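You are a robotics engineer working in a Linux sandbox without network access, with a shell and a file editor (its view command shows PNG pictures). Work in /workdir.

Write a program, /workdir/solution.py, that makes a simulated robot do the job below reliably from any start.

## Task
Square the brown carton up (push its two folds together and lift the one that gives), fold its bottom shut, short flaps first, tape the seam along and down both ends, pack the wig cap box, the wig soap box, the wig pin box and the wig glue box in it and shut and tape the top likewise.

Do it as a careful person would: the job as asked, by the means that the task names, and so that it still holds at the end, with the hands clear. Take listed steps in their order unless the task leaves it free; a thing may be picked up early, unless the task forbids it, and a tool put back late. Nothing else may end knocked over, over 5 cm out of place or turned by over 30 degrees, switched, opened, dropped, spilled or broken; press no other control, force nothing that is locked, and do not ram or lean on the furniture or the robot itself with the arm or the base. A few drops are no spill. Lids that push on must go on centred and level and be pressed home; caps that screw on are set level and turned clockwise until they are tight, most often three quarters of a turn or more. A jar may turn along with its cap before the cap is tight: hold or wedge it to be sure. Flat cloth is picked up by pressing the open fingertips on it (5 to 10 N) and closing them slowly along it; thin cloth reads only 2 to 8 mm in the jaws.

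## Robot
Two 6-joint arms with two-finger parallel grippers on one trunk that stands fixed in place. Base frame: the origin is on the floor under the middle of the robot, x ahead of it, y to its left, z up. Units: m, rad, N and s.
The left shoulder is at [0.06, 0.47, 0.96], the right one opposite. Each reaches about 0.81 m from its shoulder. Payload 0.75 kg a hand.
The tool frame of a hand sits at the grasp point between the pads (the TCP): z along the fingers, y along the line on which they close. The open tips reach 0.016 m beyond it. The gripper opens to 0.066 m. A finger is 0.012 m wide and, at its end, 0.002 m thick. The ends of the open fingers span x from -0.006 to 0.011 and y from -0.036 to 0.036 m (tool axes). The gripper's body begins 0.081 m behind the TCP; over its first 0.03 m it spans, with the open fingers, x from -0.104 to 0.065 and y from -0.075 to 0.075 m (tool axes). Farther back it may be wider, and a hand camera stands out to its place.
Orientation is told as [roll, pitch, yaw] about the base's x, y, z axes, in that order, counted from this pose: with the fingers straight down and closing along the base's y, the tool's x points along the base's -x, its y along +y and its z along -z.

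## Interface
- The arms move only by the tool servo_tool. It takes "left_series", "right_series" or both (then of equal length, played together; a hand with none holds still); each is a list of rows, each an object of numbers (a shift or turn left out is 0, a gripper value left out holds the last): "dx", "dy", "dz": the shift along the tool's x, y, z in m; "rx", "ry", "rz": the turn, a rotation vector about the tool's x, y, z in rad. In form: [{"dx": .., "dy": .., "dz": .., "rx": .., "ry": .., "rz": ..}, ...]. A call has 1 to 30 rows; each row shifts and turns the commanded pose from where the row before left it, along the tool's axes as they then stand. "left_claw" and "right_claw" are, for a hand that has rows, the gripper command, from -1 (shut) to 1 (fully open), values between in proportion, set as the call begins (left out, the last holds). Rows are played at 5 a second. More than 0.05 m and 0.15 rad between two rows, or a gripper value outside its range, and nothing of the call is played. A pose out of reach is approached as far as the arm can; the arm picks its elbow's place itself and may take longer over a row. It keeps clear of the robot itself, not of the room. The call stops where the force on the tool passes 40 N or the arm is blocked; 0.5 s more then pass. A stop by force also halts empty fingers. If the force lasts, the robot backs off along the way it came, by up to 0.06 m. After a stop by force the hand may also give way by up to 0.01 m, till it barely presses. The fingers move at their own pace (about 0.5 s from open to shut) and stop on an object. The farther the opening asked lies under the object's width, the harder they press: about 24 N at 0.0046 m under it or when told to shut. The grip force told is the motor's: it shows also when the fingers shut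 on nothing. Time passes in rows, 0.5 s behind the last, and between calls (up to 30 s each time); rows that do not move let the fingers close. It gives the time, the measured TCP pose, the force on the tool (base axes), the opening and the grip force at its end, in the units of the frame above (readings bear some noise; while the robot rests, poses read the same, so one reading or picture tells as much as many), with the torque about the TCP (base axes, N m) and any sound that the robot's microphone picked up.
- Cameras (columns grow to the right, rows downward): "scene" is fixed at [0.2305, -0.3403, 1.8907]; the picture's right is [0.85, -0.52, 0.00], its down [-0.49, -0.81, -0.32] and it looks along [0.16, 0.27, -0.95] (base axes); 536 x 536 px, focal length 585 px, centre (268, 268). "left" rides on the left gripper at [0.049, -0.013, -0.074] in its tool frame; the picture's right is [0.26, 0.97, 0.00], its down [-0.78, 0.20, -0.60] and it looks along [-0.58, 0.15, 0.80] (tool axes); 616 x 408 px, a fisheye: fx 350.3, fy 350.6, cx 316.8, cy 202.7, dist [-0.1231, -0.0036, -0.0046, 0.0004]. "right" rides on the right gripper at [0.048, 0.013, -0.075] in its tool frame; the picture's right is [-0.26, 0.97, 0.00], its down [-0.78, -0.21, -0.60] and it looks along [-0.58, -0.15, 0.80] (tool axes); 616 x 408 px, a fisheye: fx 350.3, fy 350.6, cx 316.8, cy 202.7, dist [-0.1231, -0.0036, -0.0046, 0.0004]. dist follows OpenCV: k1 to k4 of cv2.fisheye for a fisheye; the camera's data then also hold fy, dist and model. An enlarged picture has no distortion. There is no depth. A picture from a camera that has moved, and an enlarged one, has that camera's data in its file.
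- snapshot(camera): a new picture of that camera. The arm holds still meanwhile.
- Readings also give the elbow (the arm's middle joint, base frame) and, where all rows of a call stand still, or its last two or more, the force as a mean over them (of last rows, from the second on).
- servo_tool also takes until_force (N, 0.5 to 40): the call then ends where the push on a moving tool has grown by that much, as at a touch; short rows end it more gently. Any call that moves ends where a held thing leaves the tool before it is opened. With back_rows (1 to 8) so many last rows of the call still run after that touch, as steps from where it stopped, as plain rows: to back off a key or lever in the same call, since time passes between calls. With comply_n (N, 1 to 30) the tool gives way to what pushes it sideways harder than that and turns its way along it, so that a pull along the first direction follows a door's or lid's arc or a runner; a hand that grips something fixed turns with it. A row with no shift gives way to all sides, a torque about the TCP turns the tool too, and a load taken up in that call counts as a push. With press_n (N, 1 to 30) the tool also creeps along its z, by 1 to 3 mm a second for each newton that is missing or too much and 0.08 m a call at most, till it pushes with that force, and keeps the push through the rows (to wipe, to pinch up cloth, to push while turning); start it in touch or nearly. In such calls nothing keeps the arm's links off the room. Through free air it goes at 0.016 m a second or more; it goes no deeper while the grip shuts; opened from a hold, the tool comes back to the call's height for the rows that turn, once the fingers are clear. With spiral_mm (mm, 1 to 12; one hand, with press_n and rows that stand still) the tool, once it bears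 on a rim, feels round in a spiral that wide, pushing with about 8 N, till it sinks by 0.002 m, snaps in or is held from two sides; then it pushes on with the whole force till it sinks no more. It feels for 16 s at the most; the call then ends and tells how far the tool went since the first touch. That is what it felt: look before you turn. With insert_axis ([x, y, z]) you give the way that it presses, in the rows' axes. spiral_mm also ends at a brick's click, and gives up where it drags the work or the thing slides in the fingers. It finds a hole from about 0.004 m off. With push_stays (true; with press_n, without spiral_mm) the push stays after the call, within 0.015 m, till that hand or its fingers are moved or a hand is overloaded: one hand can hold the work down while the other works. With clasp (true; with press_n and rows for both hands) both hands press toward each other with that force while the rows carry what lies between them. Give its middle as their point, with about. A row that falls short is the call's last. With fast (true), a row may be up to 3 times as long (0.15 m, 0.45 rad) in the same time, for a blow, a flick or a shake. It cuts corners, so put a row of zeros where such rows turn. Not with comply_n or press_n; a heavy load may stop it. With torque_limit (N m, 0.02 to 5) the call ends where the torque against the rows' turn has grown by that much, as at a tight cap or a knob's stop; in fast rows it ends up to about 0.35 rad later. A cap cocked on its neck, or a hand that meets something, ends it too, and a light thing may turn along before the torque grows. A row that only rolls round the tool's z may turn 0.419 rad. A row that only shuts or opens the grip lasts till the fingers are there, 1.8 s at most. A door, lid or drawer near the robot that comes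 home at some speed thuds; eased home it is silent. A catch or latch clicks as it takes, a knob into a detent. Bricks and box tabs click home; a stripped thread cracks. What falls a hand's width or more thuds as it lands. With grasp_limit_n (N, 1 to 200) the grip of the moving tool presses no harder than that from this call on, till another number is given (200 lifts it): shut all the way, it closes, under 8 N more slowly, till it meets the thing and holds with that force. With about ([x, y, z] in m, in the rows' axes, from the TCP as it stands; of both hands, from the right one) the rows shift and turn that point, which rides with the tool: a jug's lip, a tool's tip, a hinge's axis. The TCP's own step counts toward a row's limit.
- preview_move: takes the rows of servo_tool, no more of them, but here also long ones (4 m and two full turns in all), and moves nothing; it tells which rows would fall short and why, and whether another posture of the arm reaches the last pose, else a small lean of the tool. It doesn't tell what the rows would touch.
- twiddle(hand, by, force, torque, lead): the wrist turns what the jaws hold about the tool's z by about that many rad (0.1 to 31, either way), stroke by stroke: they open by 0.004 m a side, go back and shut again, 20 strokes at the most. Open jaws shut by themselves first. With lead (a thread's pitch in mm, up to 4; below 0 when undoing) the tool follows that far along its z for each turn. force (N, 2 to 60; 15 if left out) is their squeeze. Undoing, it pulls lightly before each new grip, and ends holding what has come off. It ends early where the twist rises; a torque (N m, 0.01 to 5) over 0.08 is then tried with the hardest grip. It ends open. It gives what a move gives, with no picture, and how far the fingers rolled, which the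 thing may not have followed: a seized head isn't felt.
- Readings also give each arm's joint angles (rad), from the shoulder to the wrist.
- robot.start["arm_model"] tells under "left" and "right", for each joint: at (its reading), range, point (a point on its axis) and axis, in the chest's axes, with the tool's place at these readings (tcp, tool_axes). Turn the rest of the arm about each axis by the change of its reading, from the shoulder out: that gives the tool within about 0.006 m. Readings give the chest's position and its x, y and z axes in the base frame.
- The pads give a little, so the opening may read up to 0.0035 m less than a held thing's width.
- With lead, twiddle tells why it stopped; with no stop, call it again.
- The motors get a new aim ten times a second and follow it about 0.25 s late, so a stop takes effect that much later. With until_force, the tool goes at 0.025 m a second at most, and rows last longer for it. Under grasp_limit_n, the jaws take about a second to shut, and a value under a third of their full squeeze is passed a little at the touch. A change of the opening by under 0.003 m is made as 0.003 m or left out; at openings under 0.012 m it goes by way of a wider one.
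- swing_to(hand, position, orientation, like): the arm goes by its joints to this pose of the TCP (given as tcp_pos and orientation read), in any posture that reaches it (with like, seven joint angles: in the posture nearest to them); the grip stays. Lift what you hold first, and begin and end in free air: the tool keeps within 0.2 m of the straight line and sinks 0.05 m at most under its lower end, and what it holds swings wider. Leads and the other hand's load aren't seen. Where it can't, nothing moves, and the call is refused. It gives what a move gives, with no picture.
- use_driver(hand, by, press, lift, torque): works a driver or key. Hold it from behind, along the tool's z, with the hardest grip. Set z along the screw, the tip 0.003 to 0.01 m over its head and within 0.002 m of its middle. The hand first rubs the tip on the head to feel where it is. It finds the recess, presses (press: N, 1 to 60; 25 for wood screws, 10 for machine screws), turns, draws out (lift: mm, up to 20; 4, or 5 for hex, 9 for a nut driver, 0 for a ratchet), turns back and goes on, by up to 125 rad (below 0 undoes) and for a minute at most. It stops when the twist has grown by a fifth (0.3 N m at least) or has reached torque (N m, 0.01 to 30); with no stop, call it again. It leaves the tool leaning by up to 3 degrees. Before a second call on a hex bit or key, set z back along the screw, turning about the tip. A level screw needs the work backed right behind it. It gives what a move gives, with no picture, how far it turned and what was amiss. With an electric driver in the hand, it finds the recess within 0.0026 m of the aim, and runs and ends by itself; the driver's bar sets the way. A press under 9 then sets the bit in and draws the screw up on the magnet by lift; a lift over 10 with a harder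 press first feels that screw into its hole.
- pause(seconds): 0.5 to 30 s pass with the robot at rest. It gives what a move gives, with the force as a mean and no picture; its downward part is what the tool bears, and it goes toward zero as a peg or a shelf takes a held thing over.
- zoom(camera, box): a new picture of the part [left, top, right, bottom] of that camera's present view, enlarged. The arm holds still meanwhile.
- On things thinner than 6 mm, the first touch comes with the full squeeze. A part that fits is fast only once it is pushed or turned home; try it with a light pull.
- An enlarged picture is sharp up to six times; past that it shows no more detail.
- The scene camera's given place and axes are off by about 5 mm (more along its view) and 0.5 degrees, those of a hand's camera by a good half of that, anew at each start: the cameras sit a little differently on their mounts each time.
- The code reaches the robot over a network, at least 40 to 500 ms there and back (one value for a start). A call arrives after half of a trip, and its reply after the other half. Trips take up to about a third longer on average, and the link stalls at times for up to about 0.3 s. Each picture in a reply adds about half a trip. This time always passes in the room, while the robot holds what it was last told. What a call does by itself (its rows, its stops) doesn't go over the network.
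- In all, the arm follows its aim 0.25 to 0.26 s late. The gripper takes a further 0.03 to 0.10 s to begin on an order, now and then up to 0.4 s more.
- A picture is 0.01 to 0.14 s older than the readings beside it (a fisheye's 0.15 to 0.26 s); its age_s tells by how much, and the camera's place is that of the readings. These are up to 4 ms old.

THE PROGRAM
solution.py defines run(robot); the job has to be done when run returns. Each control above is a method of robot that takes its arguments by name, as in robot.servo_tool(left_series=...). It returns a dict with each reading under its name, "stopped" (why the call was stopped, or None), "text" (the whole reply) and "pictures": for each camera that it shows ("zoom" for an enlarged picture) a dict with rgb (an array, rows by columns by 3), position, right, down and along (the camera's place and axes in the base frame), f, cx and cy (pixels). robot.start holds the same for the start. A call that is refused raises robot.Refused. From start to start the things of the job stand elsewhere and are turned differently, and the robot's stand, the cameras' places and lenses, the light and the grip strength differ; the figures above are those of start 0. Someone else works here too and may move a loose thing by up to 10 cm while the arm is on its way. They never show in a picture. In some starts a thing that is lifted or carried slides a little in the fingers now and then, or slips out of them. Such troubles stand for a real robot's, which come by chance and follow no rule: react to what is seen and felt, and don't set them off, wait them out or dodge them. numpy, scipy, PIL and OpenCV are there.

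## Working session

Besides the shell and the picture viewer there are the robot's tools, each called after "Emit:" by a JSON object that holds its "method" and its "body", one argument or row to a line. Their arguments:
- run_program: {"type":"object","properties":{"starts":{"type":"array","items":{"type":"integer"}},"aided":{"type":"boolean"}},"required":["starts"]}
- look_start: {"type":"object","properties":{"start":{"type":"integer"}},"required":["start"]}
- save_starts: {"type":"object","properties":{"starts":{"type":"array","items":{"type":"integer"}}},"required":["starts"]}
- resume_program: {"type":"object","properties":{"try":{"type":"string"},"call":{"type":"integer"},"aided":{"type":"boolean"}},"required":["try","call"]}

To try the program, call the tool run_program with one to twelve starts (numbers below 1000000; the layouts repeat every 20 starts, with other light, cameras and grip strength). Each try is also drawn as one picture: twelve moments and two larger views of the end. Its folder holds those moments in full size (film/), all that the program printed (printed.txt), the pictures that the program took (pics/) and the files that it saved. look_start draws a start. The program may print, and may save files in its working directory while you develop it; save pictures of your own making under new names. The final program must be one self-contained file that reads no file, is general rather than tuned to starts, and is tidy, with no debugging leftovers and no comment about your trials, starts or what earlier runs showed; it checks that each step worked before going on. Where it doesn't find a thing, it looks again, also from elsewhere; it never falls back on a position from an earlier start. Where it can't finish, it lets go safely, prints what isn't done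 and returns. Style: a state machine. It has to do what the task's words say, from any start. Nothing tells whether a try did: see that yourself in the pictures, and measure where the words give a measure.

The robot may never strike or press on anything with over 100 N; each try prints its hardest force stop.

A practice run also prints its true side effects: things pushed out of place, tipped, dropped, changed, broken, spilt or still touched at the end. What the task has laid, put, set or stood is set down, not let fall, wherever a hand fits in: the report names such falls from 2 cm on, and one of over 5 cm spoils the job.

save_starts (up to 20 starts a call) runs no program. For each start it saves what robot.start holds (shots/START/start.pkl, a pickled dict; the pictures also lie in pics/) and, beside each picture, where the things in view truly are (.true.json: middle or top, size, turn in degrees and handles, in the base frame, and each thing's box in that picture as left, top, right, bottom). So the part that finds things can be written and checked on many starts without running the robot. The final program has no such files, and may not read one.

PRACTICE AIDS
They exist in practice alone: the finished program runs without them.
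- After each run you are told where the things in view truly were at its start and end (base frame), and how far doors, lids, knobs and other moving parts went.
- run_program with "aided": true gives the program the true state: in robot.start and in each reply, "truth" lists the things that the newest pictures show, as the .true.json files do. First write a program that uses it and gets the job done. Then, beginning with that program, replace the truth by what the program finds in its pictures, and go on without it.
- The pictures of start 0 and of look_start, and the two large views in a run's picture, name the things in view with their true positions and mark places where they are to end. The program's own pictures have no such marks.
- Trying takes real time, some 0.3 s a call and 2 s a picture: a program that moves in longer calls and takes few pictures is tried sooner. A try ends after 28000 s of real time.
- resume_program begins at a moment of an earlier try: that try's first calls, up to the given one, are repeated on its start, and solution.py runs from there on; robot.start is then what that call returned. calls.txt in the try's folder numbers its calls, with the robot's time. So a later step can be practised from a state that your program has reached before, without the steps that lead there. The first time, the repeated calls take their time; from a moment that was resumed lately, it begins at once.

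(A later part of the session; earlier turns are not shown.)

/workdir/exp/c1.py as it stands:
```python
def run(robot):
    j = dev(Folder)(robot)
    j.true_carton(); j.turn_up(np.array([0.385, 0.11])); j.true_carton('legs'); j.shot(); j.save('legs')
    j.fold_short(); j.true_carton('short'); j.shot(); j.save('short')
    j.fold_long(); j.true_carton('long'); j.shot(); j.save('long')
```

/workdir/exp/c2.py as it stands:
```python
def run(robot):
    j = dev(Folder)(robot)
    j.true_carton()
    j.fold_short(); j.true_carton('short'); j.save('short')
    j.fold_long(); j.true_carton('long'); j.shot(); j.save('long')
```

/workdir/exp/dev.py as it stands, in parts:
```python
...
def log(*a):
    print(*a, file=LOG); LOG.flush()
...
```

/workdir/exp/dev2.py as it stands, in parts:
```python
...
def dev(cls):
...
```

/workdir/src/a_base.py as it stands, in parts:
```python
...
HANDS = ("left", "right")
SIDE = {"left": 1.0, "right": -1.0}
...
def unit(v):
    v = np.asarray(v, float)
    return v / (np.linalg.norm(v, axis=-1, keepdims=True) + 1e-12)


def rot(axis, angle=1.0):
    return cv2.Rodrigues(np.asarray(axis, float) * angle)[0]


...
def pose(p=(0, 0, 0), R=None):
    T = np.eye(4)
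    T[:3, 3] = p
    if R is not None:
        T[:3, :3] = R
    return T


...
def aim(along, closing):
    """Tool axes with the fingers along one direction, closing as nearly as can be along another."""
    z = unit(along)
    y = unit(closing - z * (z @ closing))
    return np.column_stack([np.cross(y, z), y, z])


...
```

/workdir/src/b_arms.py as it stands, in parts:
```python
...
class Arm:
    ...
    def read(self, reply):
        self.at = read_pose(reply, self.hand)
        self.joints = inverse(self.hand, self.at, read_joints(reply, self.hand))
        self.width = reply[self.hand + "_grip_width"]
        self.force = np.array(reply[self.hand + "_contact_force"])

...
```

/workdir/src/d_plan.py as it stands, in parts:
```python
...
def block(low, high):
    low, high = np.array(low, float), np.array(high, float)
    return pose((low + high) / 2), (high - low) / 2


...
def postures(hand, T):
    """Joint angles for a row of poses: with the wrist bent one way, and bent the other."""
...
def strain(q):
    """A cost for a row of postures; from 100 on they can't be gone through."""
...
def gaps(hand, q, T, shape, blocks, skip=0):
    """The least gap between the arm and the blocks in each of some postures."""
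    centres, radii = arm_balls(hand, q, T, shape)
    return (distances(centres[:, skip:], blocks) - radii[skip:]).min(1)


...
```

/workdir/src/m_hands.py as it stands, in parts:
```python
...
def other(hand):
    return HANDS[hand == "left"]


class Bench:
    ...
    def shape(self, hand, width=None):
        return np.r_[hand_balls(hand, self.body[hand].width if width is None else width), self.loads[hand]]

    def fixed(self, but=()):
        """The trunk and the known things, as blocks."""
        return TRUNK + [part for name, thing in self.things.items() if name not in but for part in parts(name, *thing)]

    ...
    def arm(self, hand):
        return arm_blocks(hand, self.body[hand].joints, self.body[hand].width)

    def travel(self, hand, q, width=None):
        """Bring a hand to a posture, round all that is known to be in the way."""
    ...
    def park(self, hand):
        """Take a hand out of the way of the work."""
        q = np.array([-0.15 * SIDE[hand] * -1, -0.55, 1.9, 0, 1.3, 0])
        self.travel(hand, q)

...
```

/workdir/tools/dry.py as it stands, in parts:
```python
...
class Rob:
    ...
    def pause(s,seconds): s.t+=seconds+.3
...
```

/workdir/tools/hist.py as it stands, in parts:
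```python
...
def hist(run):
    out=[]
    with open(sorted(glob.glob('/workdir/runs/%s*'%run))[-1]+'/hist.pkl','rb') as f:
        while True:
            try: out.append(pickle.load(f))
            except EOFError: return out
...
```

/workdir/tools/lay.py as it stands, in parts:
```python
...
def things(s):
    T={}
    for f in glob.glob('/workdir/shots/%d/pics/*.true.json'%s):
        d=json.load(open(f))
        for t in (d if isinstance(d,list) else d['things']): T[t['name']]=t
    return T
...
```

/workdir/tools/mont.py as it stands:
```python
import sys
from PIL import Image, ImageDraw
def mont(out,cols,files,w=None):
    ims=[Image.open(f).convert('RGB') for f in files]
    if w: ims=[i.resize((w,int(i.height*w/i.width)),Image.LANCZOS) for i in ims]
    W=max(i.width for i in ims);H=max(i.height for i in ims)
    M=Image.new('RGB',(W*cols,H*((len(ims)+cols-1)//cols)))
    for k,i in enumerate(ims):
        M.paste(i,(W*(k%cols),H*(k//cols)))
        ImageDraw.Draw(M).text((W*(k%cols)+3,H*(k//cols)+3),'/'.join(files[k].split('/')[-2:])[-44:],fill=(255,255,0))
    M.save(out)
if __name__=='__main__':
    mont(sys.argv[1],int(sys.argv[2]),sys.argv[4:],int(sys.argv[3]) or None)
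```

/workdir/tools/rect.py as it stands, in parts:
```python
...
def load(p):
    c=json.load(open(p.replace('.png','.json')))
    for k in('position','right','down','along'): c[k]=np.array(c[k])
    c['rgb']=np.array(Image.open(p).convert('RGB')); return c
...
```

```bash
cd /workdir; cat src/r_pack.py exp/dev.py exp/dev2.py exp/v2.py tools/mk.py tools/last.sh tools/seq.py
```

```text
# ---------------------------------------------------------------- turning the carton over and packing it

CLASP, CLASP_SPAN = 8.0, 0.052
BOXES = {"wig cap box": (0.1, 0.052, 0.034), "wig soap box": (0.085, 0.055, 0.032),
         "wig pin box": (0.075, 0.045, 0.028), "wig glue box": (0.09, 0.036, 0.03)}
SLOTS = dict(zip(BOXES, ((0.0, 0.0), (0.067, 0.0), (-0.065, 0.0), (0.0, 0.034))))
FLOOR = CARD - HEIGHT / 2
SPREAD, GENTLE = rad(-35), 10


def box_hold(size, lean, roll):
    """The tool in the frame of a box (x across it, y along it), leaning toward the box's -y and rolled toward its -x."""
    R = rot(Y, -roll) @ rot(X, lean) @ aim(-Z, -X)
    return tip_pose(np.array([0, 0.008, size[2] / 2 - 0.014]), R)


class Packer(Taper):

    def shift_carton(self, place, heading):
        """Take the standing carton by two opposite corners, each between the open fingers of a hand, and slide it to a place."""
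        k = self.carton
        goal = pose([place[0], place[1], k.T[2, 3]], rot(Z, heading))
        stops = [(k, 0.03)] + [(k.at(blend(k.T, goal, share)), 0) for share in np.linspace(0, 1, 5)] + [(k.at(goal), 0.03)]
        height = np.clip(TABLE + 0.075 - k.T[2, 3], -0.02, 0.025)
        scene = [([], state.blocks()) for state, _ in stops]

        def contact(hand, state, out, slant, bearing, spin):
            side = np.clip(bearing - np.arctan2(state.T[1, 0], state.T[0, 0]), rad(25), rad(68))
            inward = -SIDE[hand] * np.array([np.cos(side), np.sin(side), 0])
            between = SIDE[hand] * np.array([HALF - 0.028 * np.sin(side), WIDTH / 2 + CARD - 0.028 * np.cos(side), 0]) + height * Z
            fingers = inward * np.cos(slant) - Z * np.sin(slant)
            R = aim(fingers, np.cross(Z, fingers)) @ rot(Z, spin)
            return state.T @ tip_pose(between - out * inward, R, 0.005 * np.sign(inward @ R[:, 0]))

        ways = {}
        for hand in HANDS:
            keys = [(slant, bearing, spin) for slant in (30, 40, 50) for bearing in (60, 80) for spin in (0, 180)]
            options = [(key, ((key[0] - 40) / 20) ** 2, [contact(hand, *stop, *rad(key)) for stop in stops]) for key in keys]
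            ways[hand] = choose(hand, options, hand_balls(hand, 0.06), self.fixed(), lambda key: scene, self.body[hand].joints)
        for way in ways.values():
            self.enter(way, 0.06)
        squeeze = [unit((b[:3, 3] - a[:3, 3]) * [1, 1, 0]) * 3.0 for a, b in zip(ways["left"].path, ways["right"].path)]
        self.body.move(0.05, push={hand: SIDE[hand] * squeeze[1] for hand in HANDS}, **{hand: way.path[1] for hand, way in ways.items()})
        self.check("clasped")
        self.body.move(0.08, push={hand: SIDE[hand] * np.array(squeeze[2:-1]) for hand in HANDS}, **{hand: way.path[2:-1] for hand, way in ways.items()})
        self.check("slid")
        self.body.move(0.08, push={hand: 0 * Z for hand in HANDS}, **{hand: way.path[-1] for hand, way in ways.items()})
        self.carton = k.at(goal)

    def turn_over(self, place):
        """Clasp the long walls and turn the taped carton end over end, in two quarter turns.

        The left fingertips bear head-on, so that they grip and drive; the right one bears aslant, so that it slides.
        """
        k = self.carton
        across, middle = k.T[:3, 1], np.array([0, 0, -0.016])
        turns, lifts = rad([0, 0, 15, 30, 45, 60, 75, 90, 90]), [0, 0.012, 0.018, 0.02, 0.02, 0.02, 0.02, 0.016, 0]

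        def turned(angle, lift):
            share = abs(angle) / np.pi
            return k.on_table(k.T[:3, :3] @ rot(Y, angle), k.T[:2, 3] * (1 - share) + place[:2] * share, lift)

        def stages(sense):
            first, second = ([(turned(sense * (begun + turn), lift), sense * turn, out) for turn, lift, out in
                              zip(np.r_[0, turns, turns[-1]], [0] + lifts + [0], [0.025] + [0] * len(turns) + [0.025])] for begun in (0, np.pi / 2))
            return first + [(second[0][0], sense * turn, 0.025) for turn in rad([60, 30])] + second

        def contact(state, hand, R, out):
            edge = 0.005 * np.sign(-SIDE[hand] * across @ R[:, 0])
            return tip_pose(apply(state.T, middle + SIDE[hand] * (WIDTH / 2 + CARD + out) * Y), R, edge)

        def driver(turn, slant, begin):
            fingers = -across * np.cos(slant) - Z * np.sin(slant)
            return rot(across, turn - begin) @ aim(fingers, np.cross(Z, fingers))

        def prop(turn, slant, aside, spin):
            fingers = rot(Z, aside) @ across * np.cos(slant) - Z * np.sin(slant)
            return aim(fingers, np.cross(Z, fingers)) @ rot(Z, spin)

        def plan(hand, axes, width, keys, stops):
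            scene = [([], state.blocks()) for state, _, _ in stops]
            options = [(key, cost, [contact(state, hand, axes(turn, *rad(key)), out) for state, turn, out in stops]) for key, cost in keys]
            return choose(hand, options, hand_balls(hand, width), self.fixed(), lambda key: scene, self.body[hand].joints)

        stops = {sense: stages(sense) for sense in (1, -1)}
        drivers = {sense: plan("left", driver, CLASP_SPAN, [((8, sense * begin), 0) for begin in (60, 75, 90)], stops[sense]) for sense in stops}
        sense = min(drivers, key=lambda sense: drivers[sense].cost)
        props = [((slant, aside, spin), ((slant - 40) / 25) ** 2 + (aside / 20) ** 2) for slant in (35, 45, 55) for aside in (0, -12, -24) for spin in (0, 180)]
        ways = {"left": drivers[sense], "right": plan("right", prop, 0.0, props, stops[sense])}
        self.enter(ways["left"], CLASP_SPAN)
        self.enter(ways["right"], 0.0)
        count = len(turns) + 2
        for begin in (0, count + 2):
            path = {hand: way.path[begin:begin + count] for hand, way in ways.items()}
            if begin:
                self.body.move(0.2, **{hand: way.path[count:begin + 1] for hand, way in ways.items()})
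            self.check("near")
            self.body.move(0.04, push={hand: -SIDE[hand] * CLASP * across for hand in HANDS}, **{hand: path[hand][1] for hand in HANDS})
            self.check("clasped")
            self.body.move(0.1, **{hand: path[hand][2:5] for hand in HANDS})
            self.check("half")
            self.body.move(0.1, **{hand: path[hand][5:-2] for hand in HANDS})
            self.check("turned")
            self.body.move(0.04, **{hand: path[hand][-2] for hand in HANDS})
            self.check("down")
            self.body.move(0.08, push={hand: 0 * Z for hand in HANDS}, **{hand: path[hand][-1] for hand in HANDS})
            self.check("off")
        self.carton = stops[sense][-1][0].flipped().facing(SEAM)

    def spread_flaps(self):
        """Bend both long flaps outward, to make room for the hand."""
        k = self.carton
        stations = np.array([(0.04, 0.115), (0.045, 0.05), (0.085, 0.048), (0.115, 0.035), (0.13, 0.012), (0.132, 0.11)])
        ways = {}
        for hand in ("right", "left"):
            tips = [np.array([0, SIDE[hand] * y, HEIGHT / 2 + z]) for y, z in stations]
            options = [((out, along, spin), ((out - 20) / 20) ** 2 + (along / 40) ** 2,
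                        [k.T @ tip_pose(tip, rot(X, -SIDE[hand] * rad(out)) @ rot(Y, rad(along)) @ DOWN @ rot(Z, rad(spin))) for tip in tips])
                       for out in (15, 25) for along in (-30, -15, 0) for spin in (90, 270)]
            mate = [arm_blocks("right", q, 0) for q in ways["right"].q] if ways else [[]] * len(stations)
            scene = [(k.blocks(but=[("front", "upper"), ("back", "upper")]) + blocks, []) for blocks in mate]
            ways[hand] = choose(hand, options, hand_balls(hand, 0), self.fixed(), lambda key: scene, self.body[hand].joints)
        for way in ways.values():
            self.enter(way, 0.0)
        self.body.move(0.1, **{hand: way.path[1] for hand, way in ways.items()})
        self.check("inside")
        self.body.move(0.07, **{hand: way.path[2:5] for hand, way in ways.items()})
        self.check("spread")
        self.body.move(0.12, **{hand: way.path[5] for hand, way in ways.items()})
        self.carton = k.folded(("front", "back"), SPREAD)

    def pack(self, name):
        """Take a box by its long sides, lower it into the middle of the carton, move it over to its place and let go."""
        size, (slot, level), k = np.array(BOXES[name])[[1, 0, 2]], SLOTS[name], self.carton
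        B = self.things.pop(name)[0]
        B = B @ pose(R=rot(Z, np.pi / 2 * np.sign(-B[1, 0])))
        width = min(size[0] + 0.022, JAW)
        options = [((lean, roll), ((lean - 18) / 15) ** 2 + (roll / 12) ** 2,
                    [shifted(B @ box_hold(size, rad(lean), rad(roll)), rise * Z) for rise in (0.06, 0)])
                   for lean in (18, 26, 34) for roll in (-22, -15, -8, 0, 8, 15, 22)]
        pick = choose("right", options, hand_balls("right", width), TRUNK + k.blocks(), None, self.body["right"].joints)
        self.enter(pick, width)
        self.body.move(0.08, right=pick.path[1])
        self.body.settle("right")
        self.bcheck(name, "down")
        self.body.grip(rows=5, limit=GENTLE, right=0.0)
        self.body.move(0.12, right=pick.path[0])
        self.bcheck(name, "lifted")
        hold = box_hold(size, rad(pick.key[0]), 0)
        corners = np.array([(i, j, h) for i in (-1, 1) for j in (-1, 0, 1) for h in (-1, 1)]) * size / 2
        self.loads["right"] = np.c_[apply(inv(hold), corners - 0.006 * np.sign(corners)), np.full(len(corners), 0.006)]
        aside = min(WIDTH / 2 - size[1] / 2 - 0.011, 0.018)
        roll = np.sign(slot) * rad(22)

        def held(x, y, z, lean, roll=0.0):
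            R = box_hold(size, rad(lean), roll)[:3, :3] @ hold[:3, :3].T
            return k.T @ pose([x, y, FLOOR + z - (corners @ R[2]).min()], R) @ hold

        def lowering(lean, more):
            inside = [held(0, aside, 0.07, lean + more / 4), held(slot * 0.9, aside, 0.045, lean, roll)] if slot else [held(0, aside, level + 0.035, lean + more / 6)]
            return [held(0, 0, 0.185, lean + more), held(0, aside / 2, 0.12, lean + more * 0.7)] + inside + [held(slot, aside, level + 0.007, lean, roll)]

        options = [((lean, more), ((lean - pick.key[0]) / 12) ** 2 + (more / 15) ** 2, lowering(lean, more)) for lean in (10, 14, 18, 22, 26) for more in (0, 8, 16)]
        scene = [(k.blocks(), [])] * len(options[0][2])
        way = choose("right", options, hand_balls("right", size[0]), self.fixed(), lambda key: scene, self.body["right"].joints, 0.012)
        self.enter(way)
        self.bcheck(name, "over")
        self.body.move(0.1, right=way.path[1:-1])
        self.bcheck(name, "in")
        self.body.move(0.06, right=way.path[-1])
        self.bcheck(name, "low")
        self.body.grip(rows=2, right=self.body["right"].width + 0.012)
        self.loads["right"] = np.zeros((0, 4))
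        self.bcheck(name, "let go")
        self.body.move(0.15, right=way.path[-2::-1])
        self.bcheck(name, "out")


# ---- DEV
import pickle, time, base64, zlib
np.set_printoptions(precision=4, suppress=True, linewidth=200)
LOG = open('log.txt', 'w')
BODY = []
def log(*a):
    print(*a, file=LOG); LOG.flush()
KNOWN = ('time', 'tcp_pos', 'orientation', 'contact_force', 'mean force', 'wrist_torque', 'grip_width', 'grip_force', 'joint angles', '_elbow', "z of", 'chest position', 'chest axes', 'taken', 'stops so far')
class Spy:
    def __init__(self, robot, n=0):
        self.r = robot; self.start = robot.start; self.n = n; self.Refused = robot.Refused
        self.truth = {}; self.hist = []; self.t = 0; self.see(robot.start); self.shots = []
    def see(self, r):
        self.t = r.get('time', self.t)
        self.fresh = {t['name'].replace('brown carton ', ''): t for t in r.get('truth', [])}
        self.truth.update(self.fresh)
    def __getattr__(self, k):
        f = getattr(self.r, k)
        def g(**kw):
            r = f(**kw); self.n += 1; self.see(r)
            extra = [l for l in r['text'].split('\n') if not l.split(':')[0].endswith(KNOWN) and 'of its own' not in l]
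            if extra: log('  .. call', self.n, k, extra)
            arms = {h: dict(BODY[0][h].__dict__) for h in HANDS} if BODY else None
            with open('hist.pkl', 'ab') as o: pickle.dump((self.n, k, {a: b for a, b in r.items() if a not in ('pictures',)}, arms), o)
            return r
        return g
def flaps(robot):
    return ' '.join('%s=%.4g' % (''.join(w[0] for w in k.split()), v['now']) for k, v in sorted(robot.fresh.items()) if 'now' in v and not (k in ('back wall', 'right wall') and 'left wall' in robot.fresh) and (abs(v['now']) > 0.6))
def thing(robot, k):
    t = robot.truth.get(k)
    return None if t is None else '%s%s y%s t%s' % ('' if k in robot.fresh else 'OLD', t.get('centre', t.get('top')), t.get('yaw'), t.get('tilt'))
def status(b, tag=''):
    r = b.robot
    I = lambda v: ','.join('%d' % round(x) for x in v)
    log('[%d t%.0f] %s' % (r.n, r.t, tag), ' '.join('%s %s m %s F %s w%.0f' % (h[0].upper(), I(b[h].at[:3, 3] * 1000), I(b[h].miss() * 1000), I(b[h].force), b[h].width * 1000) for h in HANDS if b[h].goal is not None), '|', flaps(r), thing(r, 'brown carton') or '')
def shot(b, name, at=None, size=0.25, cam='scene'):
    from PIL import Image, ImageDraw
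    r = b.robot
    if at is None:
        p = r.snapshot(camera=cam)['pictures'][cam]
    else:
        c = SCENE; d = np.array(at) - c['position']; z = d @ c['along']
        u, v = c['cx'] + c['f'] * (d @ c['right']) / z, c['cy'] + c['f'] * (d @ c['down']) / z; h = min(size * c['f'] / z, 267)
        u, v = np.clip(u, h, 536 - h), np.clip(v, h, 536 - h)
        p = r.zoom(camera='scene', box=[int(u - h), int(v - h), int(u + h), int(v + h)])['pictures']['zoom']
    Image.fromarray(p['rgb']).save('s%03d_%s.png' % (r.n, name))
    return p
def checkpoint(b, name, extra=None):
    pickle.dump(dict(n=b.robot.n, arms={h: b[h].__dict__ for h in HANDS}, scene={k: v for k, v in SCENE.items() if k != 'rgb'}, extra=extra, truth=b.robot.truth), open('ck_%s.pkl' % name, 'wb'))
    log('== checkpoint', name, b.robot.n)
def begin(robot):
    global SCENE
    if CK is None:
        b = Body(Spy(robot)); SCENE = robot.start['pictures']['scene']; BODY.append(b); return b, None
    ck = pickle.loads(zlib.decompress(base64.b64decode(CK)))
    b = Body.__new__(Body); b.robot = Spy(robot, ck['n']); b.arms = {h: Arm(h) for h in HANDS}
    for h in HANDS: b[h].__dict__.update(ck['arms'][h])
    SCENE = ck['scene']; b.robot.truth = {**ck['truth'], **b.robot.truth}
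    BODY.append(b)
    return b, ck['extra']
def gun_truth(robot, hint=None):
    t = robot.truth['red tape gun']; c = np.array(t['centre']); d = np.array(t['handles'][0]) - c
    if hint is None: return pose(c, rot(Z, rad(t['yaw'])))
    def f(v):
        R = rot(v) @ hint
        return np.r_[(R @ [-0.0935, -0.0175, 0] - d) / 0.001, (np.degrees(np.arccos(np.clip(R[2, 2], -1, 1))) - t['tilt']) / 0.5, (R[:, 1] - hint[:, 1]) * 3]
    return pose(c, rot(least_squares(f, np.zeros(3)).x) @ hint)
def gstat(b, tag, hand='left', quiet=False):
    t = b.robot.truth['red tape gun']; A = b[hand].at; d = unit(np.array(t['centre']) - t['handles'][0]); y = A[:3, 1]
    x = unit(d - y * (d @ y)); G = gun_truth(b.robot, np.column_stack([x, y, np.cross(x, y)])); T = inv(A) @ G
    gx, gy = T[:3, 0], T[:3, 1]
    if not quiet: status(b, tag)
    log('     gun%s tcp-in-gun %s pivot %.0f play %.1f twist %.1f roller %s foot %.3f grip %.0f' % ('' if 'red tape gun' in b.robot.fresh else ' OLD', (inv(T)[:3, 3] * 1000).round(), np.degrees(np.arctan2(gx[2], -gx[0])), np.degrees(np.arcsin(gx[1])), np.degrees(np.arcsin(T[1, 2])), (apply(G, [0.1415, -0.0505, 0.003]) * 1000).round(), t['foot_top_z'][0], b.reply[hand + '_grip_force']))
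    return G
HOLD = pose([-0.106, -0.0175, -0.006], np.column_stack([-Z, Y, X]))
def gun_at(p, beta, t, n=Z):
    c, s = np.cos(rad(beta)), np.sin(rad(beta)); x, y = -(c * t + s * n), c * n - s * t
    R = np.column_stack([x, y, np.cross(x, y)])
    return pose(p - R @ ROLLER, R) @ HOLD
LIKE = np.array([0, 0, 1.5, 0, 1.5, 0])
LAST = [None]
def carton_truth(robot, guess=None):
    F = robot.fresh; flaps = np.zeros(8); corner = None
    SIM = dict(lower='bottom', upper='top')
    for i, (w, e) in enumerate(FLAPS):
        t = robot.truth.get('%s %s flap' % (w, SIM[e]))
        if t: flaps[i] = rad(t['now'])
    for src in (robot.truth, F):
        for k in ('back wall', 'right wall', 'left wall'):
            if k in src: corner = rad(180 - src[k]['now'] if k == 'back wall' else src[k]['now'])
    guess = guess if guess is not None else LAST[0].T if LAST[0] is not None else pose([0.45, 0.1, 0.75], np.column_stack([Y, Z, X]))
    def make(v): return Carton(pose(guess[:3, 3] + v[:3], rot(v[3:]) @ guess[:3, :3]), corner, flaps)
    def f(v):
        c = make(v); r = [v * 1e-4]
        for k, (T, half) in c.panels().items():
            name = 'brown carton' if k == 'front' else k + ' wall' if isinstance(k, str) else '%s %s flap' % (k[0], SIM[k[1]])
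            if name in F:
                r.append(T[:3, 3] - F[name]['centre'])
                if 'pivot' in F[name] and not isinstance(k, str): r.append(T[:3, 3] - T[:3, 1] * FLAP / 2 - F[name]['pivot'])
        return np.concatenate(r)
    s = least_squares(f, np.zeros(6)); c = make(s.x); c.err = np.abs(s.fun).max(); LAST[0] = c
    return c
def cstat(b, tag='', quiet=False):
    c = carton_truth(b.robot); I = lambda v: ','.join('%d' % round(x) for x in v); R = c.T[:3, :3]
    if not quiet:
        r = b.robot; log('[%d t%.0f] %s' % (r.n, r.t, tag), ' '.join('%s %s m %s F %s w%.0f' % (h[0].upper(), I(b[h].at[:3, 3] * 1000), I(b[h].miss() * 1000), I(b[h].force), b[h].width * 1000) for h in HANDS if b[h].goal is not None))
    log('     carton %s ex az%.0f el%.0f ez %s corner %.1f bottom %s top %s (err %.0f n%d)' % (I(c.T[:3, 3] * 1000), np.degrees(np.arctan2(R[1, 0], R[0, 0])), np.degrees(np.arcsin(R[2, 0])), I(R[:, 2] * 100), np.degrees(c.corner), I(np.degrees(c.flaps[:4])), I(np.degrees(c.flaps[4:])), c.err * 1000, sum('flap' in k or 'wall' in k for k in b.robot.fresh)))
    return c
def statics(robot):
    out = {}
    for k, t in robot.truth.items():
        if k.startswith('wig') or 'tray' in k or k == 'red tape gun':
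            if abs(t['centre'][2] - 0.76) < 0.03: out[k] = (pose(t['centre'], rot(Z, rad(t['yaw']))), np.array(t['size']) / 2)
    return out
def dev(cls):
    class Dev(cls):
        def __init__(self, robot):
            b, extra = begin(robot)
            cls.__init__(self, b.robot) if CK is None else None
            self.robot, self.body = b.robot, b
            if isinstance(extra, dict):
                state = dict(extra); LAST[0] = Carton(state.pop('LAST'))
                if state.get('carton') is not None: state['carton'] = Carton(*state['carton'])
                self.__dict__.update(state)
            else:
                self.things, self.carton, self.loads = statics(b.robot), None, {hand: np.zeros((0, 4)) for hand in HANDS}
                if extra is not None: LAST[0] = Carton(extra[-1] if isinstance(extra, tuple) else extra)
        def note(self, *w): log('   ', *w)
        def check(self, tag): return cstat(self.body, tag)
        def true_carton(self, tag='', snap=True):
            if snap: self.robot.snapshot(camera='scene')
            if LAST[0] is not None and self.carton is not None:
                cands = [self.carton.T @ np.diag(d) for d in ([1., 1, 1, 1], [1., -1, -1, 1], [-1., -1, 1, 1], [-1., 1, -1, 1])]
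                fits = [carton_truth(self.robot, T) for T in cands]; LAST[0] = min(fits, key=lambda c: c.err)
            k = cstat(self.body, tag)
            if k.T[2, 2] < -0.7: k = k.flipped()
            if k.T[:3, 0] @ [0.6, 0.8, 0] < 0: k = Carton(k.T @ np.diag([-1., -1, 1, 1]), k.corner, k.flaps[[2, 3, 0, 1, 6, 7, 4, 5]])
            self.carton = k
            return k
        def save(self, name):
            state = {k: v for k, v in self.__dict__.items() if k not in ('robot', 'body')}
            if self.carton is not None: state['carton'] = (self.carton.T, self.carton.corner, self.carton.flaps)
            checkpoint(self.body, name, dict(state, LAST=LAST[0].T if LAST[0] is not None else pose()))
        def shot(self, name='s', size=0.25):
            shot(self.body, name, self.carton.T[:3, 3] + 0.04 * Z, size); self.robot.snapshot(camera='scene')
    return Dev
def gun_now(j, hand='left'):
    b = j.body; t = b.robot.truth['red tape gun']; A = b[hand].at; d = unit(np.array(t['centre']) - t['handles'][0]); y = A[:3, 1]
    x = unit(d - y * (d @ y)); return gun_truth(b.robot, np.column_stack([x, y, np.cross(x, y)]))
def gcheck(j, tag):
    b = j.body; G = gun_now(j); T = inv(b['left'].at) @ G; I = lambda v: ','.join('%d' % round(x) for x in v)
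    S = seam_frame(j.carton); L = inv(S) @ G
    log('[%d t%.0f] %s' % (b.robot.n, b.robot.t, tag), ' '.join('%s m %s F %s w%.1f' % (h[0].upper(), I(S[:3, :3].T @ b[h].miss() * 1000), I(S[:3, :3].T @ b[h].force), b[h].width * 1000) for h in HANDS),
        '| gun%s pinch %s pivot %.0f play %.1f roller %s lean %.0f axis %s' % ('' if 'red tape gun' in b.robot.fresh else ' OLD', I(apply(inv(T), [0, 0, TIP - 0.004]) * 1000), np.degrees(np.arctan2(T[2, 0], -T[0, 0])), np.degrees(np.arcsin(T[1, 0])),
        I(apply(L, ROLLER) * 1000), np.degrees(np.arctan2(-L[0, 0], -L[2, 0])), I(L[:3, 2] * 57.3)), 'grip %.1f' % b.reply['left_grip_force'])
    return G
Taper.gcheck = gcheck
def aim_roller(j, want, mask):
    j.robot.snapshot(camera='right')
    err = apply(inv(seam_frame(j.carton)) @ gun_now(j), ROLLER) - want
    j.drift = j.drift + err * mask; log('   drift', (j.drift * 1000).round())
Taper.aim_roller = aim_roller
def tape_view(j):
    b = j.body; S = seam_frame(j.carton)
    b.move(0.15, left=j.gun_at(-0.02, 0.1, 0, HANGS))
    V = S @ tip_pose(np.array([0.2, 0.0, 0.03]), rot(Y, rad(35)) @ aim(-Z, -Y))
    b.move(right=V, claws=dict(right=JAW)); shot(b, 'r', cam='right'); j.check('')
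    shot(b, 's', S[:3, 3], 0.2)
def bcheck(j, name, tag):
    t = j.robot.truth[name]; I = lambda v: ','.join('%d' % round(x) for x in v); b = j.body
    k = cstat(b, tag); A = b['right'].at
    T = k.T if k.T[:3, 0] @ j.carton.T[:3, 0] > 0 else k.T @ np.diag([-1., -1, 1, 1])
    log('     %s%s in carton %s in tool %s yaw %s tilt %s foot %s' % (name, '' if name in j.robot.fresh else ' OLD', I(apply(inv(T), t['centre']) * 1000), I(apply(inv(A), t['centre']) * 1000), t['yaw'], t.get('tilt'), t.get('foot_top_z')))
Packer.bcheck = bcheck
def run(robot):
    j = dev(Packer)(robot); b = j.body; r = j.robot
    k = j.true_carton('start')
    j.shift_carton([0.39, 0.105], SEAM + rad(5))
    j.true_carton('shifted'); j.save('shifted')
    j.fold_short(150, 18)
    j.true_carton('short'); j.save('short')
    j.fold_long()
    j.true_carton('long'); j.shot(); j.save('long')
    j.park('right')
    j.fetch_gun(gun_truth(r)); j.true_carton('gun'); j.save('gun')
    j.lay_tape(); tape_view(j); j.save('taped')
# usage: mk.py EXPFILE [RUN CKNAME]
import sys,glob,base64,zlib,pickle
src=''.join(open(f).read() for f in sorted(glob.glob('src/[a-y]_*.py')))
ck='None'
if len(sys.argv)>2:
    run=glob.glob('runs/%s*'%sys.argv[2])[0]
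    raw=open('%s/ck_%s.pkl'%(run,sys.argv[3]),'rb').read()
    ck=repr(base64.b64encode(zlib.compress(raw)).decode())
    print('resume',run,'call',pickle.loads(raw)['n'])
out=src+open('exp/dev.py').read()+open('exp/dev2.py').read()+'CK = %s\n'%ck+open(sys.argv[1]).read()
compile(out,'solution.py','exec')
open('solution.py','w').write(out)
#!/bin/bash
# print log of the last run and build a montage of its dev shots
d=$(ls -d runs/* | tail -1); [ -n "$1" ] && d=$(ls -d runs/$1* | tail -1)
echo $d; cut -c1-260 $d/log.txt | tail -${N:-70}
python3 -c "from PIL import Image; Image.new(\"RGB\",(8,8)).save(\"/tmp/m.png\")"
fs=$(ls $d/s[0-9]*.png 2>/dev/null); [ -n "$fs" ] && python3 tools/mont.py /tmp/m.png ${C:-4} ${W:-420} $fs
def sequence(j):
    c=j.L['c']; edge=j.things['order tray'][0][1,3]+0.075
    tape=j.free_place([0.39,0.105],SEAM)
    pk=j.free_place([0.39,0.0],0)
    if V: print(tape,pk)
    d=np.array([np.clip(c[0],0.39,0.43)-c[0], max(0,edge+0.03-(c[1]-0.26)),0])
    if np.abs(d).max()>0.012: j.step('drag_flat',d)
    j.step('square')
    j.step('turn_up',tape)
    def shut():
        j.step('fold_short'); j.step('fold_long')
        G=j.things['red tape gun'][0]
        j.step('fetch_gun',G); j.step('lay_tape'); j.carton=j.carton.folded(('front','back'),np.pi/2); j.step('return_gun')
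    shut()
    j.step('turn_over',tape+[0.01,0])
    j.step('shift_carton',pk,rad(0))
    j.step('spread_flaps'); j.park('left')
    for name in BOXES: j.step('pack',name)
    j.step('shift_carton',tape,SEAM)
    shut()
```

```bash
cd /workdir; ls shots/9 shots/9/pics; python3 - <<'E'
import json,glob
for f in sorted(glob.glob('shots/9/pics/*left*.json')):
    print(f); print(open(f).read()[:2500])
E
cat tools/rect.py
```

```text
shots/9:
pics
start.pkl

shots/9/pics:
000_left.json
000_left.png
000_left.true.json
000_right.json
000_right.png
000_right.true.json
000_scene.json
000_scene.png
000_scene.true.json
shots/9/pics/000_left.json
{"position": [0.2735, 0.1377, 1.1185], "right": [-0.2551, 0.9668, 0.0103], "down": [0.7801, 0.1996, 0.5929], "along": [0.5712, 0.1592, -0.8052], "f": 350.3, "cx": 316.8, "cy": 202.7, "fy": 350.6, "dist": [-0.1231, -0.0036, -0.0046, 0.0004], "model": "fisheye", "age_s": 0.24}
shots/9/pics/000_left.true.json
{"time_s": 0.0, "things": [{"name": "brown carton", "centre": [0.4, 0.165, 0.742], "size": [0.22, 0.101, 0.004], "yaw": -90.0, "tilt": 0, "foot_top_z": [0.74, 0.743]}, {"name": "wig cap box", "centre": [0.278, -0.202, 0.761], "size": [0.1, 0.052, 0.034], "yaw": -97.0, "tilt": 0, "foot_top_z": [0.744, 0.778], "box": [33, -66, 144, 49]}, {"name": "brown carton inside", "top": [0.355, 0.165, 0.818], "size": [0.208, 0.138], "yaw": -90.0}, {"name": "wig soap box", "centre": [0.364, -0.209, 0.76], "size": [0.085, 0.055, 0.032], "yaw": -95.0, "tilt": 0, "foot_top_z": [0.744, 0.776], "box": [32, -6, 109, 86]}, {"name": "wig pin box", "centre": [0.446, -0.216, 0.758], "size": [0.075, 0.045, 0.028], "yaw": -94.0, "tilt": 0, "foot_top_z": [0.744, 0.772], "box": [33, 57, 86, 123]}, {"name": "wig glue box", "centre": [0.517, -0.222, 0.759], "size":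 [0.09, 0.036, 0.03], "yaw": -92.0, "tilt": 0, "foot_top_z": [0.744, 0.774], "box": [32, 102, 80, 151]}, {"name": "brown carton left bottom flap", "centre": [0.315, 0.2, 0.748], "handles": [[0.285, 0.176, 0.749]], "moves": "turns", "axis": [0.0, -1.0, 0.03], "pivot": [0.353, 0.2, 0.748], "now": 0.0, "shut_open": [90.0, 0.0], "box": [291, 4, 443, 108]}, {"name": "brown carton front bottom flap", "centre": [0.311, 0.165, 0.742], "handles": [[0.281, 0.201, 0.742]], "moves": "turns", "axis": [0.0, 1.0, 0.0], "pivot": [0.349, 0.165, 0.742], "now": 0.0, "shut_open": [90.0, 0.0], "box": [288, -1, 439, 67]}, {"name": "brown carton left wall", "centre": [0.4, 0.2, 0.748], "moves": "turns", "axis": [-1.0, 0.0, 0.0], "pivot": [0.4, 0.125, 0.749], "now": 2.0, "shut_open": [90.0, 0.0], "box": [266, 63, 417, 173]}, {"name": "brown carton back bottom flap", "centre": [0.311, 0.015, 0.751], "handles": [[0.281, -0.021, 0.751]], "moves": "turns", "axis": [0.0, -1.0, 0.0], "pivot": [0.349, 0.015, 0.751], "now": 0.0, "shut_open": [90.0, 0.0], "box": [107, -53, 310, 84]}, {"name": "order tray", "centre": [0.398, -0.212, 0.745], "size": [0.15, 0.32, 0.01], "yaw": -95.0, "tilt": 0, "foot_top_z": [0.74, 0.75], "box": [7, -79, 168, 159]}, {"name": "brown carton back wall", "centre": [0.4, 0.015, 0.751], "moves": "turns", "axis": [-1.0, 0.0, 0.0], "pivot": [0.4, -0.095, 0.749], "now": 178.0, "shut_open": [90.0, 0.0], "box": [100, 0, 293, 152]}, {"name": "brown carton left top flap", "centre": [0.485, 0.2, 0.748], "handles": [[0.515, 0.2, 0.748]], "moves": "turns", "axis": [0.0, 1.0, -0.03], "pivot": [0.447, 0.2, 0.748], "now": 0.0, "shut_open": [90.0,
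import json,numpy as np,cv2
from PIL import Image
def load(p):
    c=json.load(open(p.replace('.png','.json')))
    for k in('position','right','down','along'): c[k]=np.array(c[k])
    c['rgb']=np.array(Image.open(p).convert('RGB')); return c
def proj(c,P):
    d=np.asarray(P,float)-c['position']
    x,y,z=d@c['right'],d@c['down'],d@c['along']
    if c.get('model')=='fisheye':
        r=np.hypot(x,y)+1e-12; t=np.arctan2(r,z); k=c['dist']
        td=t*(1+k[0]*t**2+k[1]*t**4+k[2]*t**6+k[3]*t**8)
        return np.stack([c['cx']+c['f']*td*x/r,c['cy']+c['fy']*td*y/r],-1)
    return np.stack([c['cx']+c['f']*x/z,c['cy']+c.get('fy',c['f'])*y/z],-1)
def ray(c,u,v):
    x,y=(u-c['cx'])/c['f'],(v-c['cy'])/c.get('fy',c['f'])
    if c.get('model')=='fisheye':
        td=np.hypot(x,y);t=td;k=c['dist']
        for _ in range(30): t=td/(1+k[0]*t**2+k[1]*t**4+k[2]*t**6+k[3]*t**8)
        d=np.sin(t)*(x*c['right']+y*c['down'])/max(td,1e-9)+np.cos(t)*c['along']
    else: d=x*c['right']+y*c['down']+c['along']
    return d/np.linalg.norm(d)
def hit(c,u,v,z):
    d=ray(c,u,v); return c['position']+d*(z-c['position'][2])/d[2]
def plan(c,o,ex,ey,W,H,res):
    u,v=np.meshgrid(np.arange(W)-W/2,np.arange(H)-H/2)
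    P=np.array(o)+u[...,None]*res*np.array(ex)-v[...,None]*res*np.array(ey)
    m=proj(c,P).astype(np.float32)-0.5
    return cv2.remap(c['rgb'],m[...,0],m[...,1],cv2.INTER_CUBIC)
def grid(im,res,step=0.01):
    H,W=im.shape[:2]; o=im.copy()
    for k in range(-60,61):
        x=int(round(W/2+k*step/res)); y=int(round(H/2-k*step/res))
        col=(255,255,255) if k%5 else (0,255,255)
        cv2.line(o,(x,0),(x,H),col,1); cv2.line(o,(0,y),(W,y),col,1)
    o=cv2.addWeighted(o,0.25,im,0.75,0)
    for k in range(-60,61,5):
        x=int(round(W/2+k*step/res)); y=int(round(H/2-k*step/res))
        cv2.putText(o,str(int(round(k*step*1000))),(x+2,12),0,0.4,(0,0,255)); cv2.putText(o,str(int(round(k*step*1000))),(2,y-2),0,0.4,(0,0,255))
    return o
```

```bash
cd /workdir; ls exp/c1.py exp/c2.py -la; ls runs | tail -5; python3 - <<'E'
import pickle
f=open('runs/081_start9/hist.pkl','rb')
n,k,r,a=pickle.load(f)
print(n,k,r.keys()); print(r['truth'][:3])
E
python3 tools/mont.py /tmp/m.png 3 600 shots/9/pics/000_scene.png shots/9/pics/000_left.png shots/9/pics/000_right.png shots/3/pics/000_scene.png shots/3/pics/000_left.png shots/3/pics/000_right.png
```

```text
-rw-r--r-- 1 agent agent 285 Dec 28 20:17 exp/c1.py
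-rw-r--r-- 1 agent agent 190 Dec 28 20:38 exp/c2.py
077_start9
078_start9
079_start9
080_start9
081_start9
256 snapshot dict_keys(['stopped', 'text', 'taken', 'truth'])
[{'name': 'brown carton', 'centre': [0.383, 0.075, 0.792], 'size': [0.22, 0.101, 0.004], 'yaw': -4.0, 'tilt': 90, 'foot_top_z': [0.742, 0.843]}, {'name': 'wig cap box', 'centre': [0.39, 0.011, 0.761], 'size': [0.1, 0.052, 0.034], 'yaw': -92.0, 'tilt': 0, 'foot_top_z': [0.744, 0.778]}, {'name': 'wig soap box', 'centre': [0.453, 0.012, 0.763], 'size': [0.085, 0.055, 0.032], 'yaw': -95.0, 'tilt': 0, 'foot_top_z': [0.747, 0.779]}]
```

View /tmp/m.png

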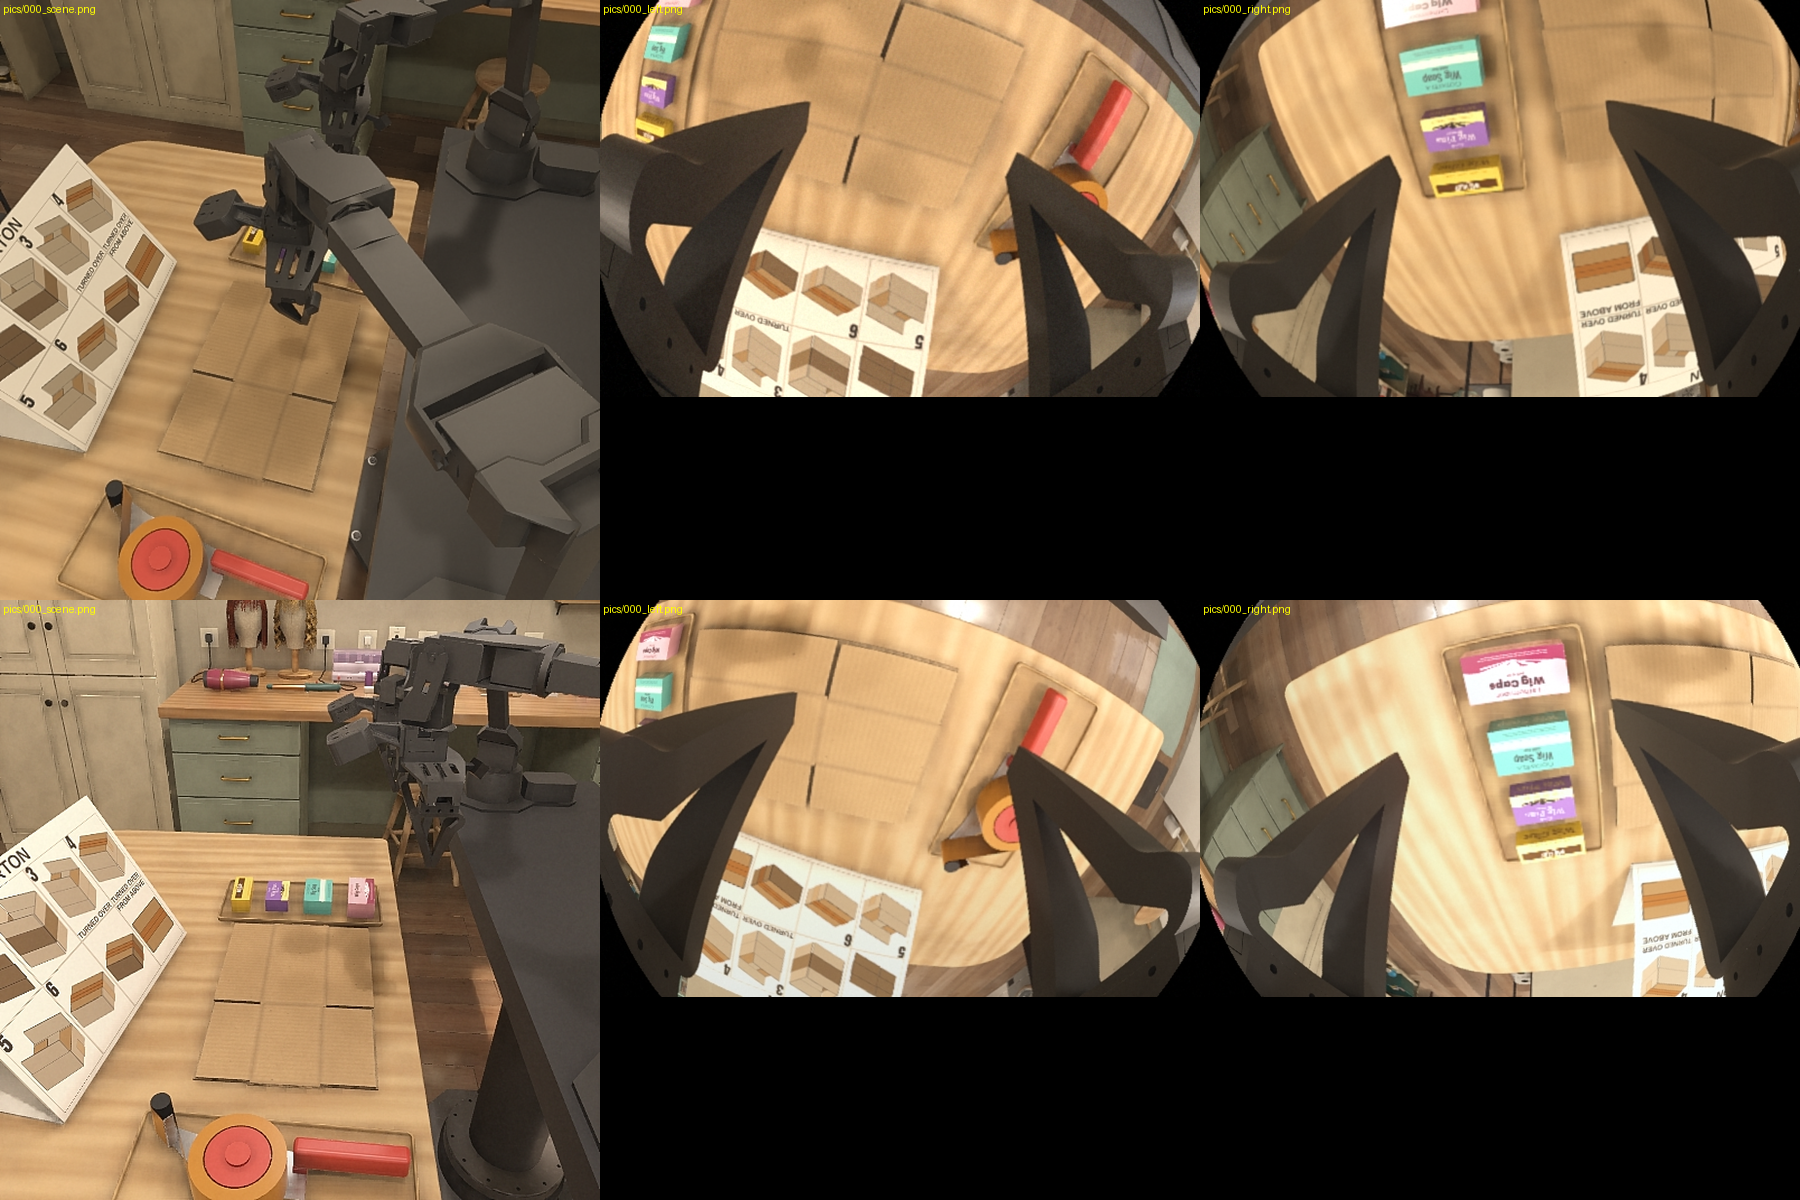

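```bash
cd /workdir; ls runs/081_start9 runs/081_start9/pics runs/080_start9/pics | head -60; cat exp/c1.py exp/c2.py; python3 - <<'E'
import pickle
f=open('runs/081_start9/hist.pkl','rb')
n,k,r,a=pickle.load(f)
print(r['text'][:600]); print(len(r['truth'])); print([t for t in r['truth'] if 'box' in t][:2])
E
```

```text
runs/080_start9/pics:
221_scene.json
221_scene.png
222_scene.json
222_scene.png
233_scene.json
233_scene.png
245_scene.json
245_scene.png
247_zoom.json
247_zoom.png
248_scene.json
248_scene.png
263_scene.json
263_scene.png
277_scene.json
277_scene.png
291_scene.json
291_scene.png
305_scene.json
305_scene.png
307_zoom.json
307_zoom.png
308_scene.json
308_scene.png

runs/081_start9:
calls.txt
ck_shifted.pkl
film
film.png
hist.pkl
log.txt
pics
printed.txt
solution.py

runs/081_start9/pics:
310_scene.json
310_scene.png
311_scene.json
311_scene.png
320_scene.json
320_scene.png
def run(robot):
    j = dev(Folder)(robot)
    j.true_carton(); j.turn_up(np.array([0.385, 0.11])); j.true_carton('legs'); j.shot(); j.save('legs')
    j.fold_short(); j.true_carton('short'); j.shot(); j.save('short')
    j.fold_long(); j.true_carton('long'); j.shot(); j.save('long')
def run(robot):
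    j = dev(Folder)(robot)
    j.true_carton()
    j.fold_short(); j.true_carton('short'); j.save('short')
    j.fold_long(); j.true_carton('long'); j.shot(); j.save('long')
taken
7
[]
```

```bash
cd /workdir; python3 - <<'E'
import pickle,glob
for d in ['runs/080_start9','runs/063_start9']:
    f=open(d+'/hist.pkl','rb'); c=0
    try:
        while True:
            n,k,r,a=pickle.load(f)
            if k in('snapshot','zoom'):
                print(n,k,len(r.get('truth',[])),sum('box' in t for t in r.get('truth',[])), set(x for t in r['truth'] for x in t)); c+=1
                if c>2: break
    except EOFError: pass
s=pickle.load(open('shots/9/start.pkl','rb')); print(s.keys()); print(s['pictures']['left'].keys())
E
cat runs/080_start9/pics/221_scene.json
```

```text
175 snapshot 16 0 {'size', 'axis', 'handles', 'shut_open', 'pivot', 'foot_top_z', 'yaw', 'centre', 'now', 'name', 'tilt', 'moves'}
185 snapshot 16 0 {'size', 'axis', 'handles', 'shut_open', 'pivot', 'foot_top_z', 'yaw', 'centre', 'now', 'name', 'tilt', 'moves'}
196 snapshot 16 0 {'size', 'axis', 'handles', 'shut_open', 'pivot', 'foot_top_z', 'yaw', 'centre', 'now', 'name', 'tilt', 'moves'}
96 snapshot 15 0 {'size', 'axis', 'handles', 'shut_open', 'pivot', 'foot_top_z', 'yaw', 'centre', 'now', 'name', 'tilt', 'moves'}
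104 snapshot 16 0 {'size', 'axis', 'handles', 'shut_open', 'pivot', 'foot_top_z', 'yaw', 'centre', 'now', 'top', 'name', 'tilt', 'moves'}
112 snapshot 16 0 {'size', 'axis', 'handles', 'shut_open', 'pivot', 'foot_top_z', 'yaw', 'centre', 'now', 'top', 'name', 'tilt', 'moves'}
dict_keys(['stopped', 'text', 'time', 'left_tcp_pos', 'left_orientation', 'left_contact_force', 'left_wrist_torque', 'left_grip_width', 'left_grip_force', 'left_joint angles', 'left_elbow', 'right_tcp_pos', 'right_orientation', 'right_contact_force', 'right_wrist_torque', 'right_grip_width', 'right_grip_force', 'right_joint angles', 'right_elbow', 'chest position', 'chest axes', 'pictures', 'arm_model'])
dict_keys(['position', 'right', 'down', 'along', 'f', 'cx', 'cy', 'fy', 'dist', 'model', 'age_s', 'rgb'])
{"position": [0.2163, 0.5699, 1.5415], "right": [-0.967, -0.2549, 0.0], "down": [-0.1958, 0.7426, -0.6405], "along": [0.1632, -0.6193, -0.768], "f": 481.3, "cx": 268.0, "cy": 268.0, "age_s": 0.043}
```

```bash
cd /workdir
cat > exp/k1.py <<'E'
def run(robot):
    j = dev(Packer)(robot); b = j.body; r = j.robot
    c = np.array(r.truth['brown carton']['centre'])
    j.things['leaflet'] = block((c[0] + 0.14, -0.4, 0.74), (1.0, 0.5, 1.0))
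    j.things['all'] = block((0.2, -0.5, 0.74), (1.0, 0.7, 0.82))
    rng = np.random.default_rng(1)
    for h in HANDS: j.park(h)
    r.snapshot(camera='scene')
    for u in (0, 134, 268):
        for v in (0, 134, 268):
            if (u + v) % 268 == 0: r.zoom(camera='scene', box=[u, v, u + 268, v + 268])
    for h in HANDS:
        s = SIDE[h]; look = unit([-0.58, 0.15 * s, 0.8]); done = 0
        while done < 26:
            p = np.array([rng.uniform(0.2, 0.45), s * rng.uniform(-0.1, 0.45), rng.uniform(0.88, 1.15)])
            target = c + [rng.uniform(0.0, 0.28), rng.uniform(-0.25, 0.15), 0.05]
            z = unit(target - p - 0.08 * Z)
            A = aim(z, Y) @ rot(Z, rng.uniform(-np.pi, np.pi)) @ aim(look, Y).T
            T = pose(p, A)
            q = postures(h, T[None])[rng.integers(2)]
            if strain(q) > 9 or gaps(h, q, T[None], j.shape(h), j.fixed() + j.arm(other(h))).min() < 0.05: continue
            try:
                j.travel(h, q[0])
            except Trouble as e:
                log('trouble', e); continue
            r.pause(seconds=0.5); r.snapshot(camera=h); done += 1
            log(h, done, r.n, b[h].joints)
        j.park(h)
E
python3 tools/mk.py exp/k1.py
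```

```text
(no output)
```

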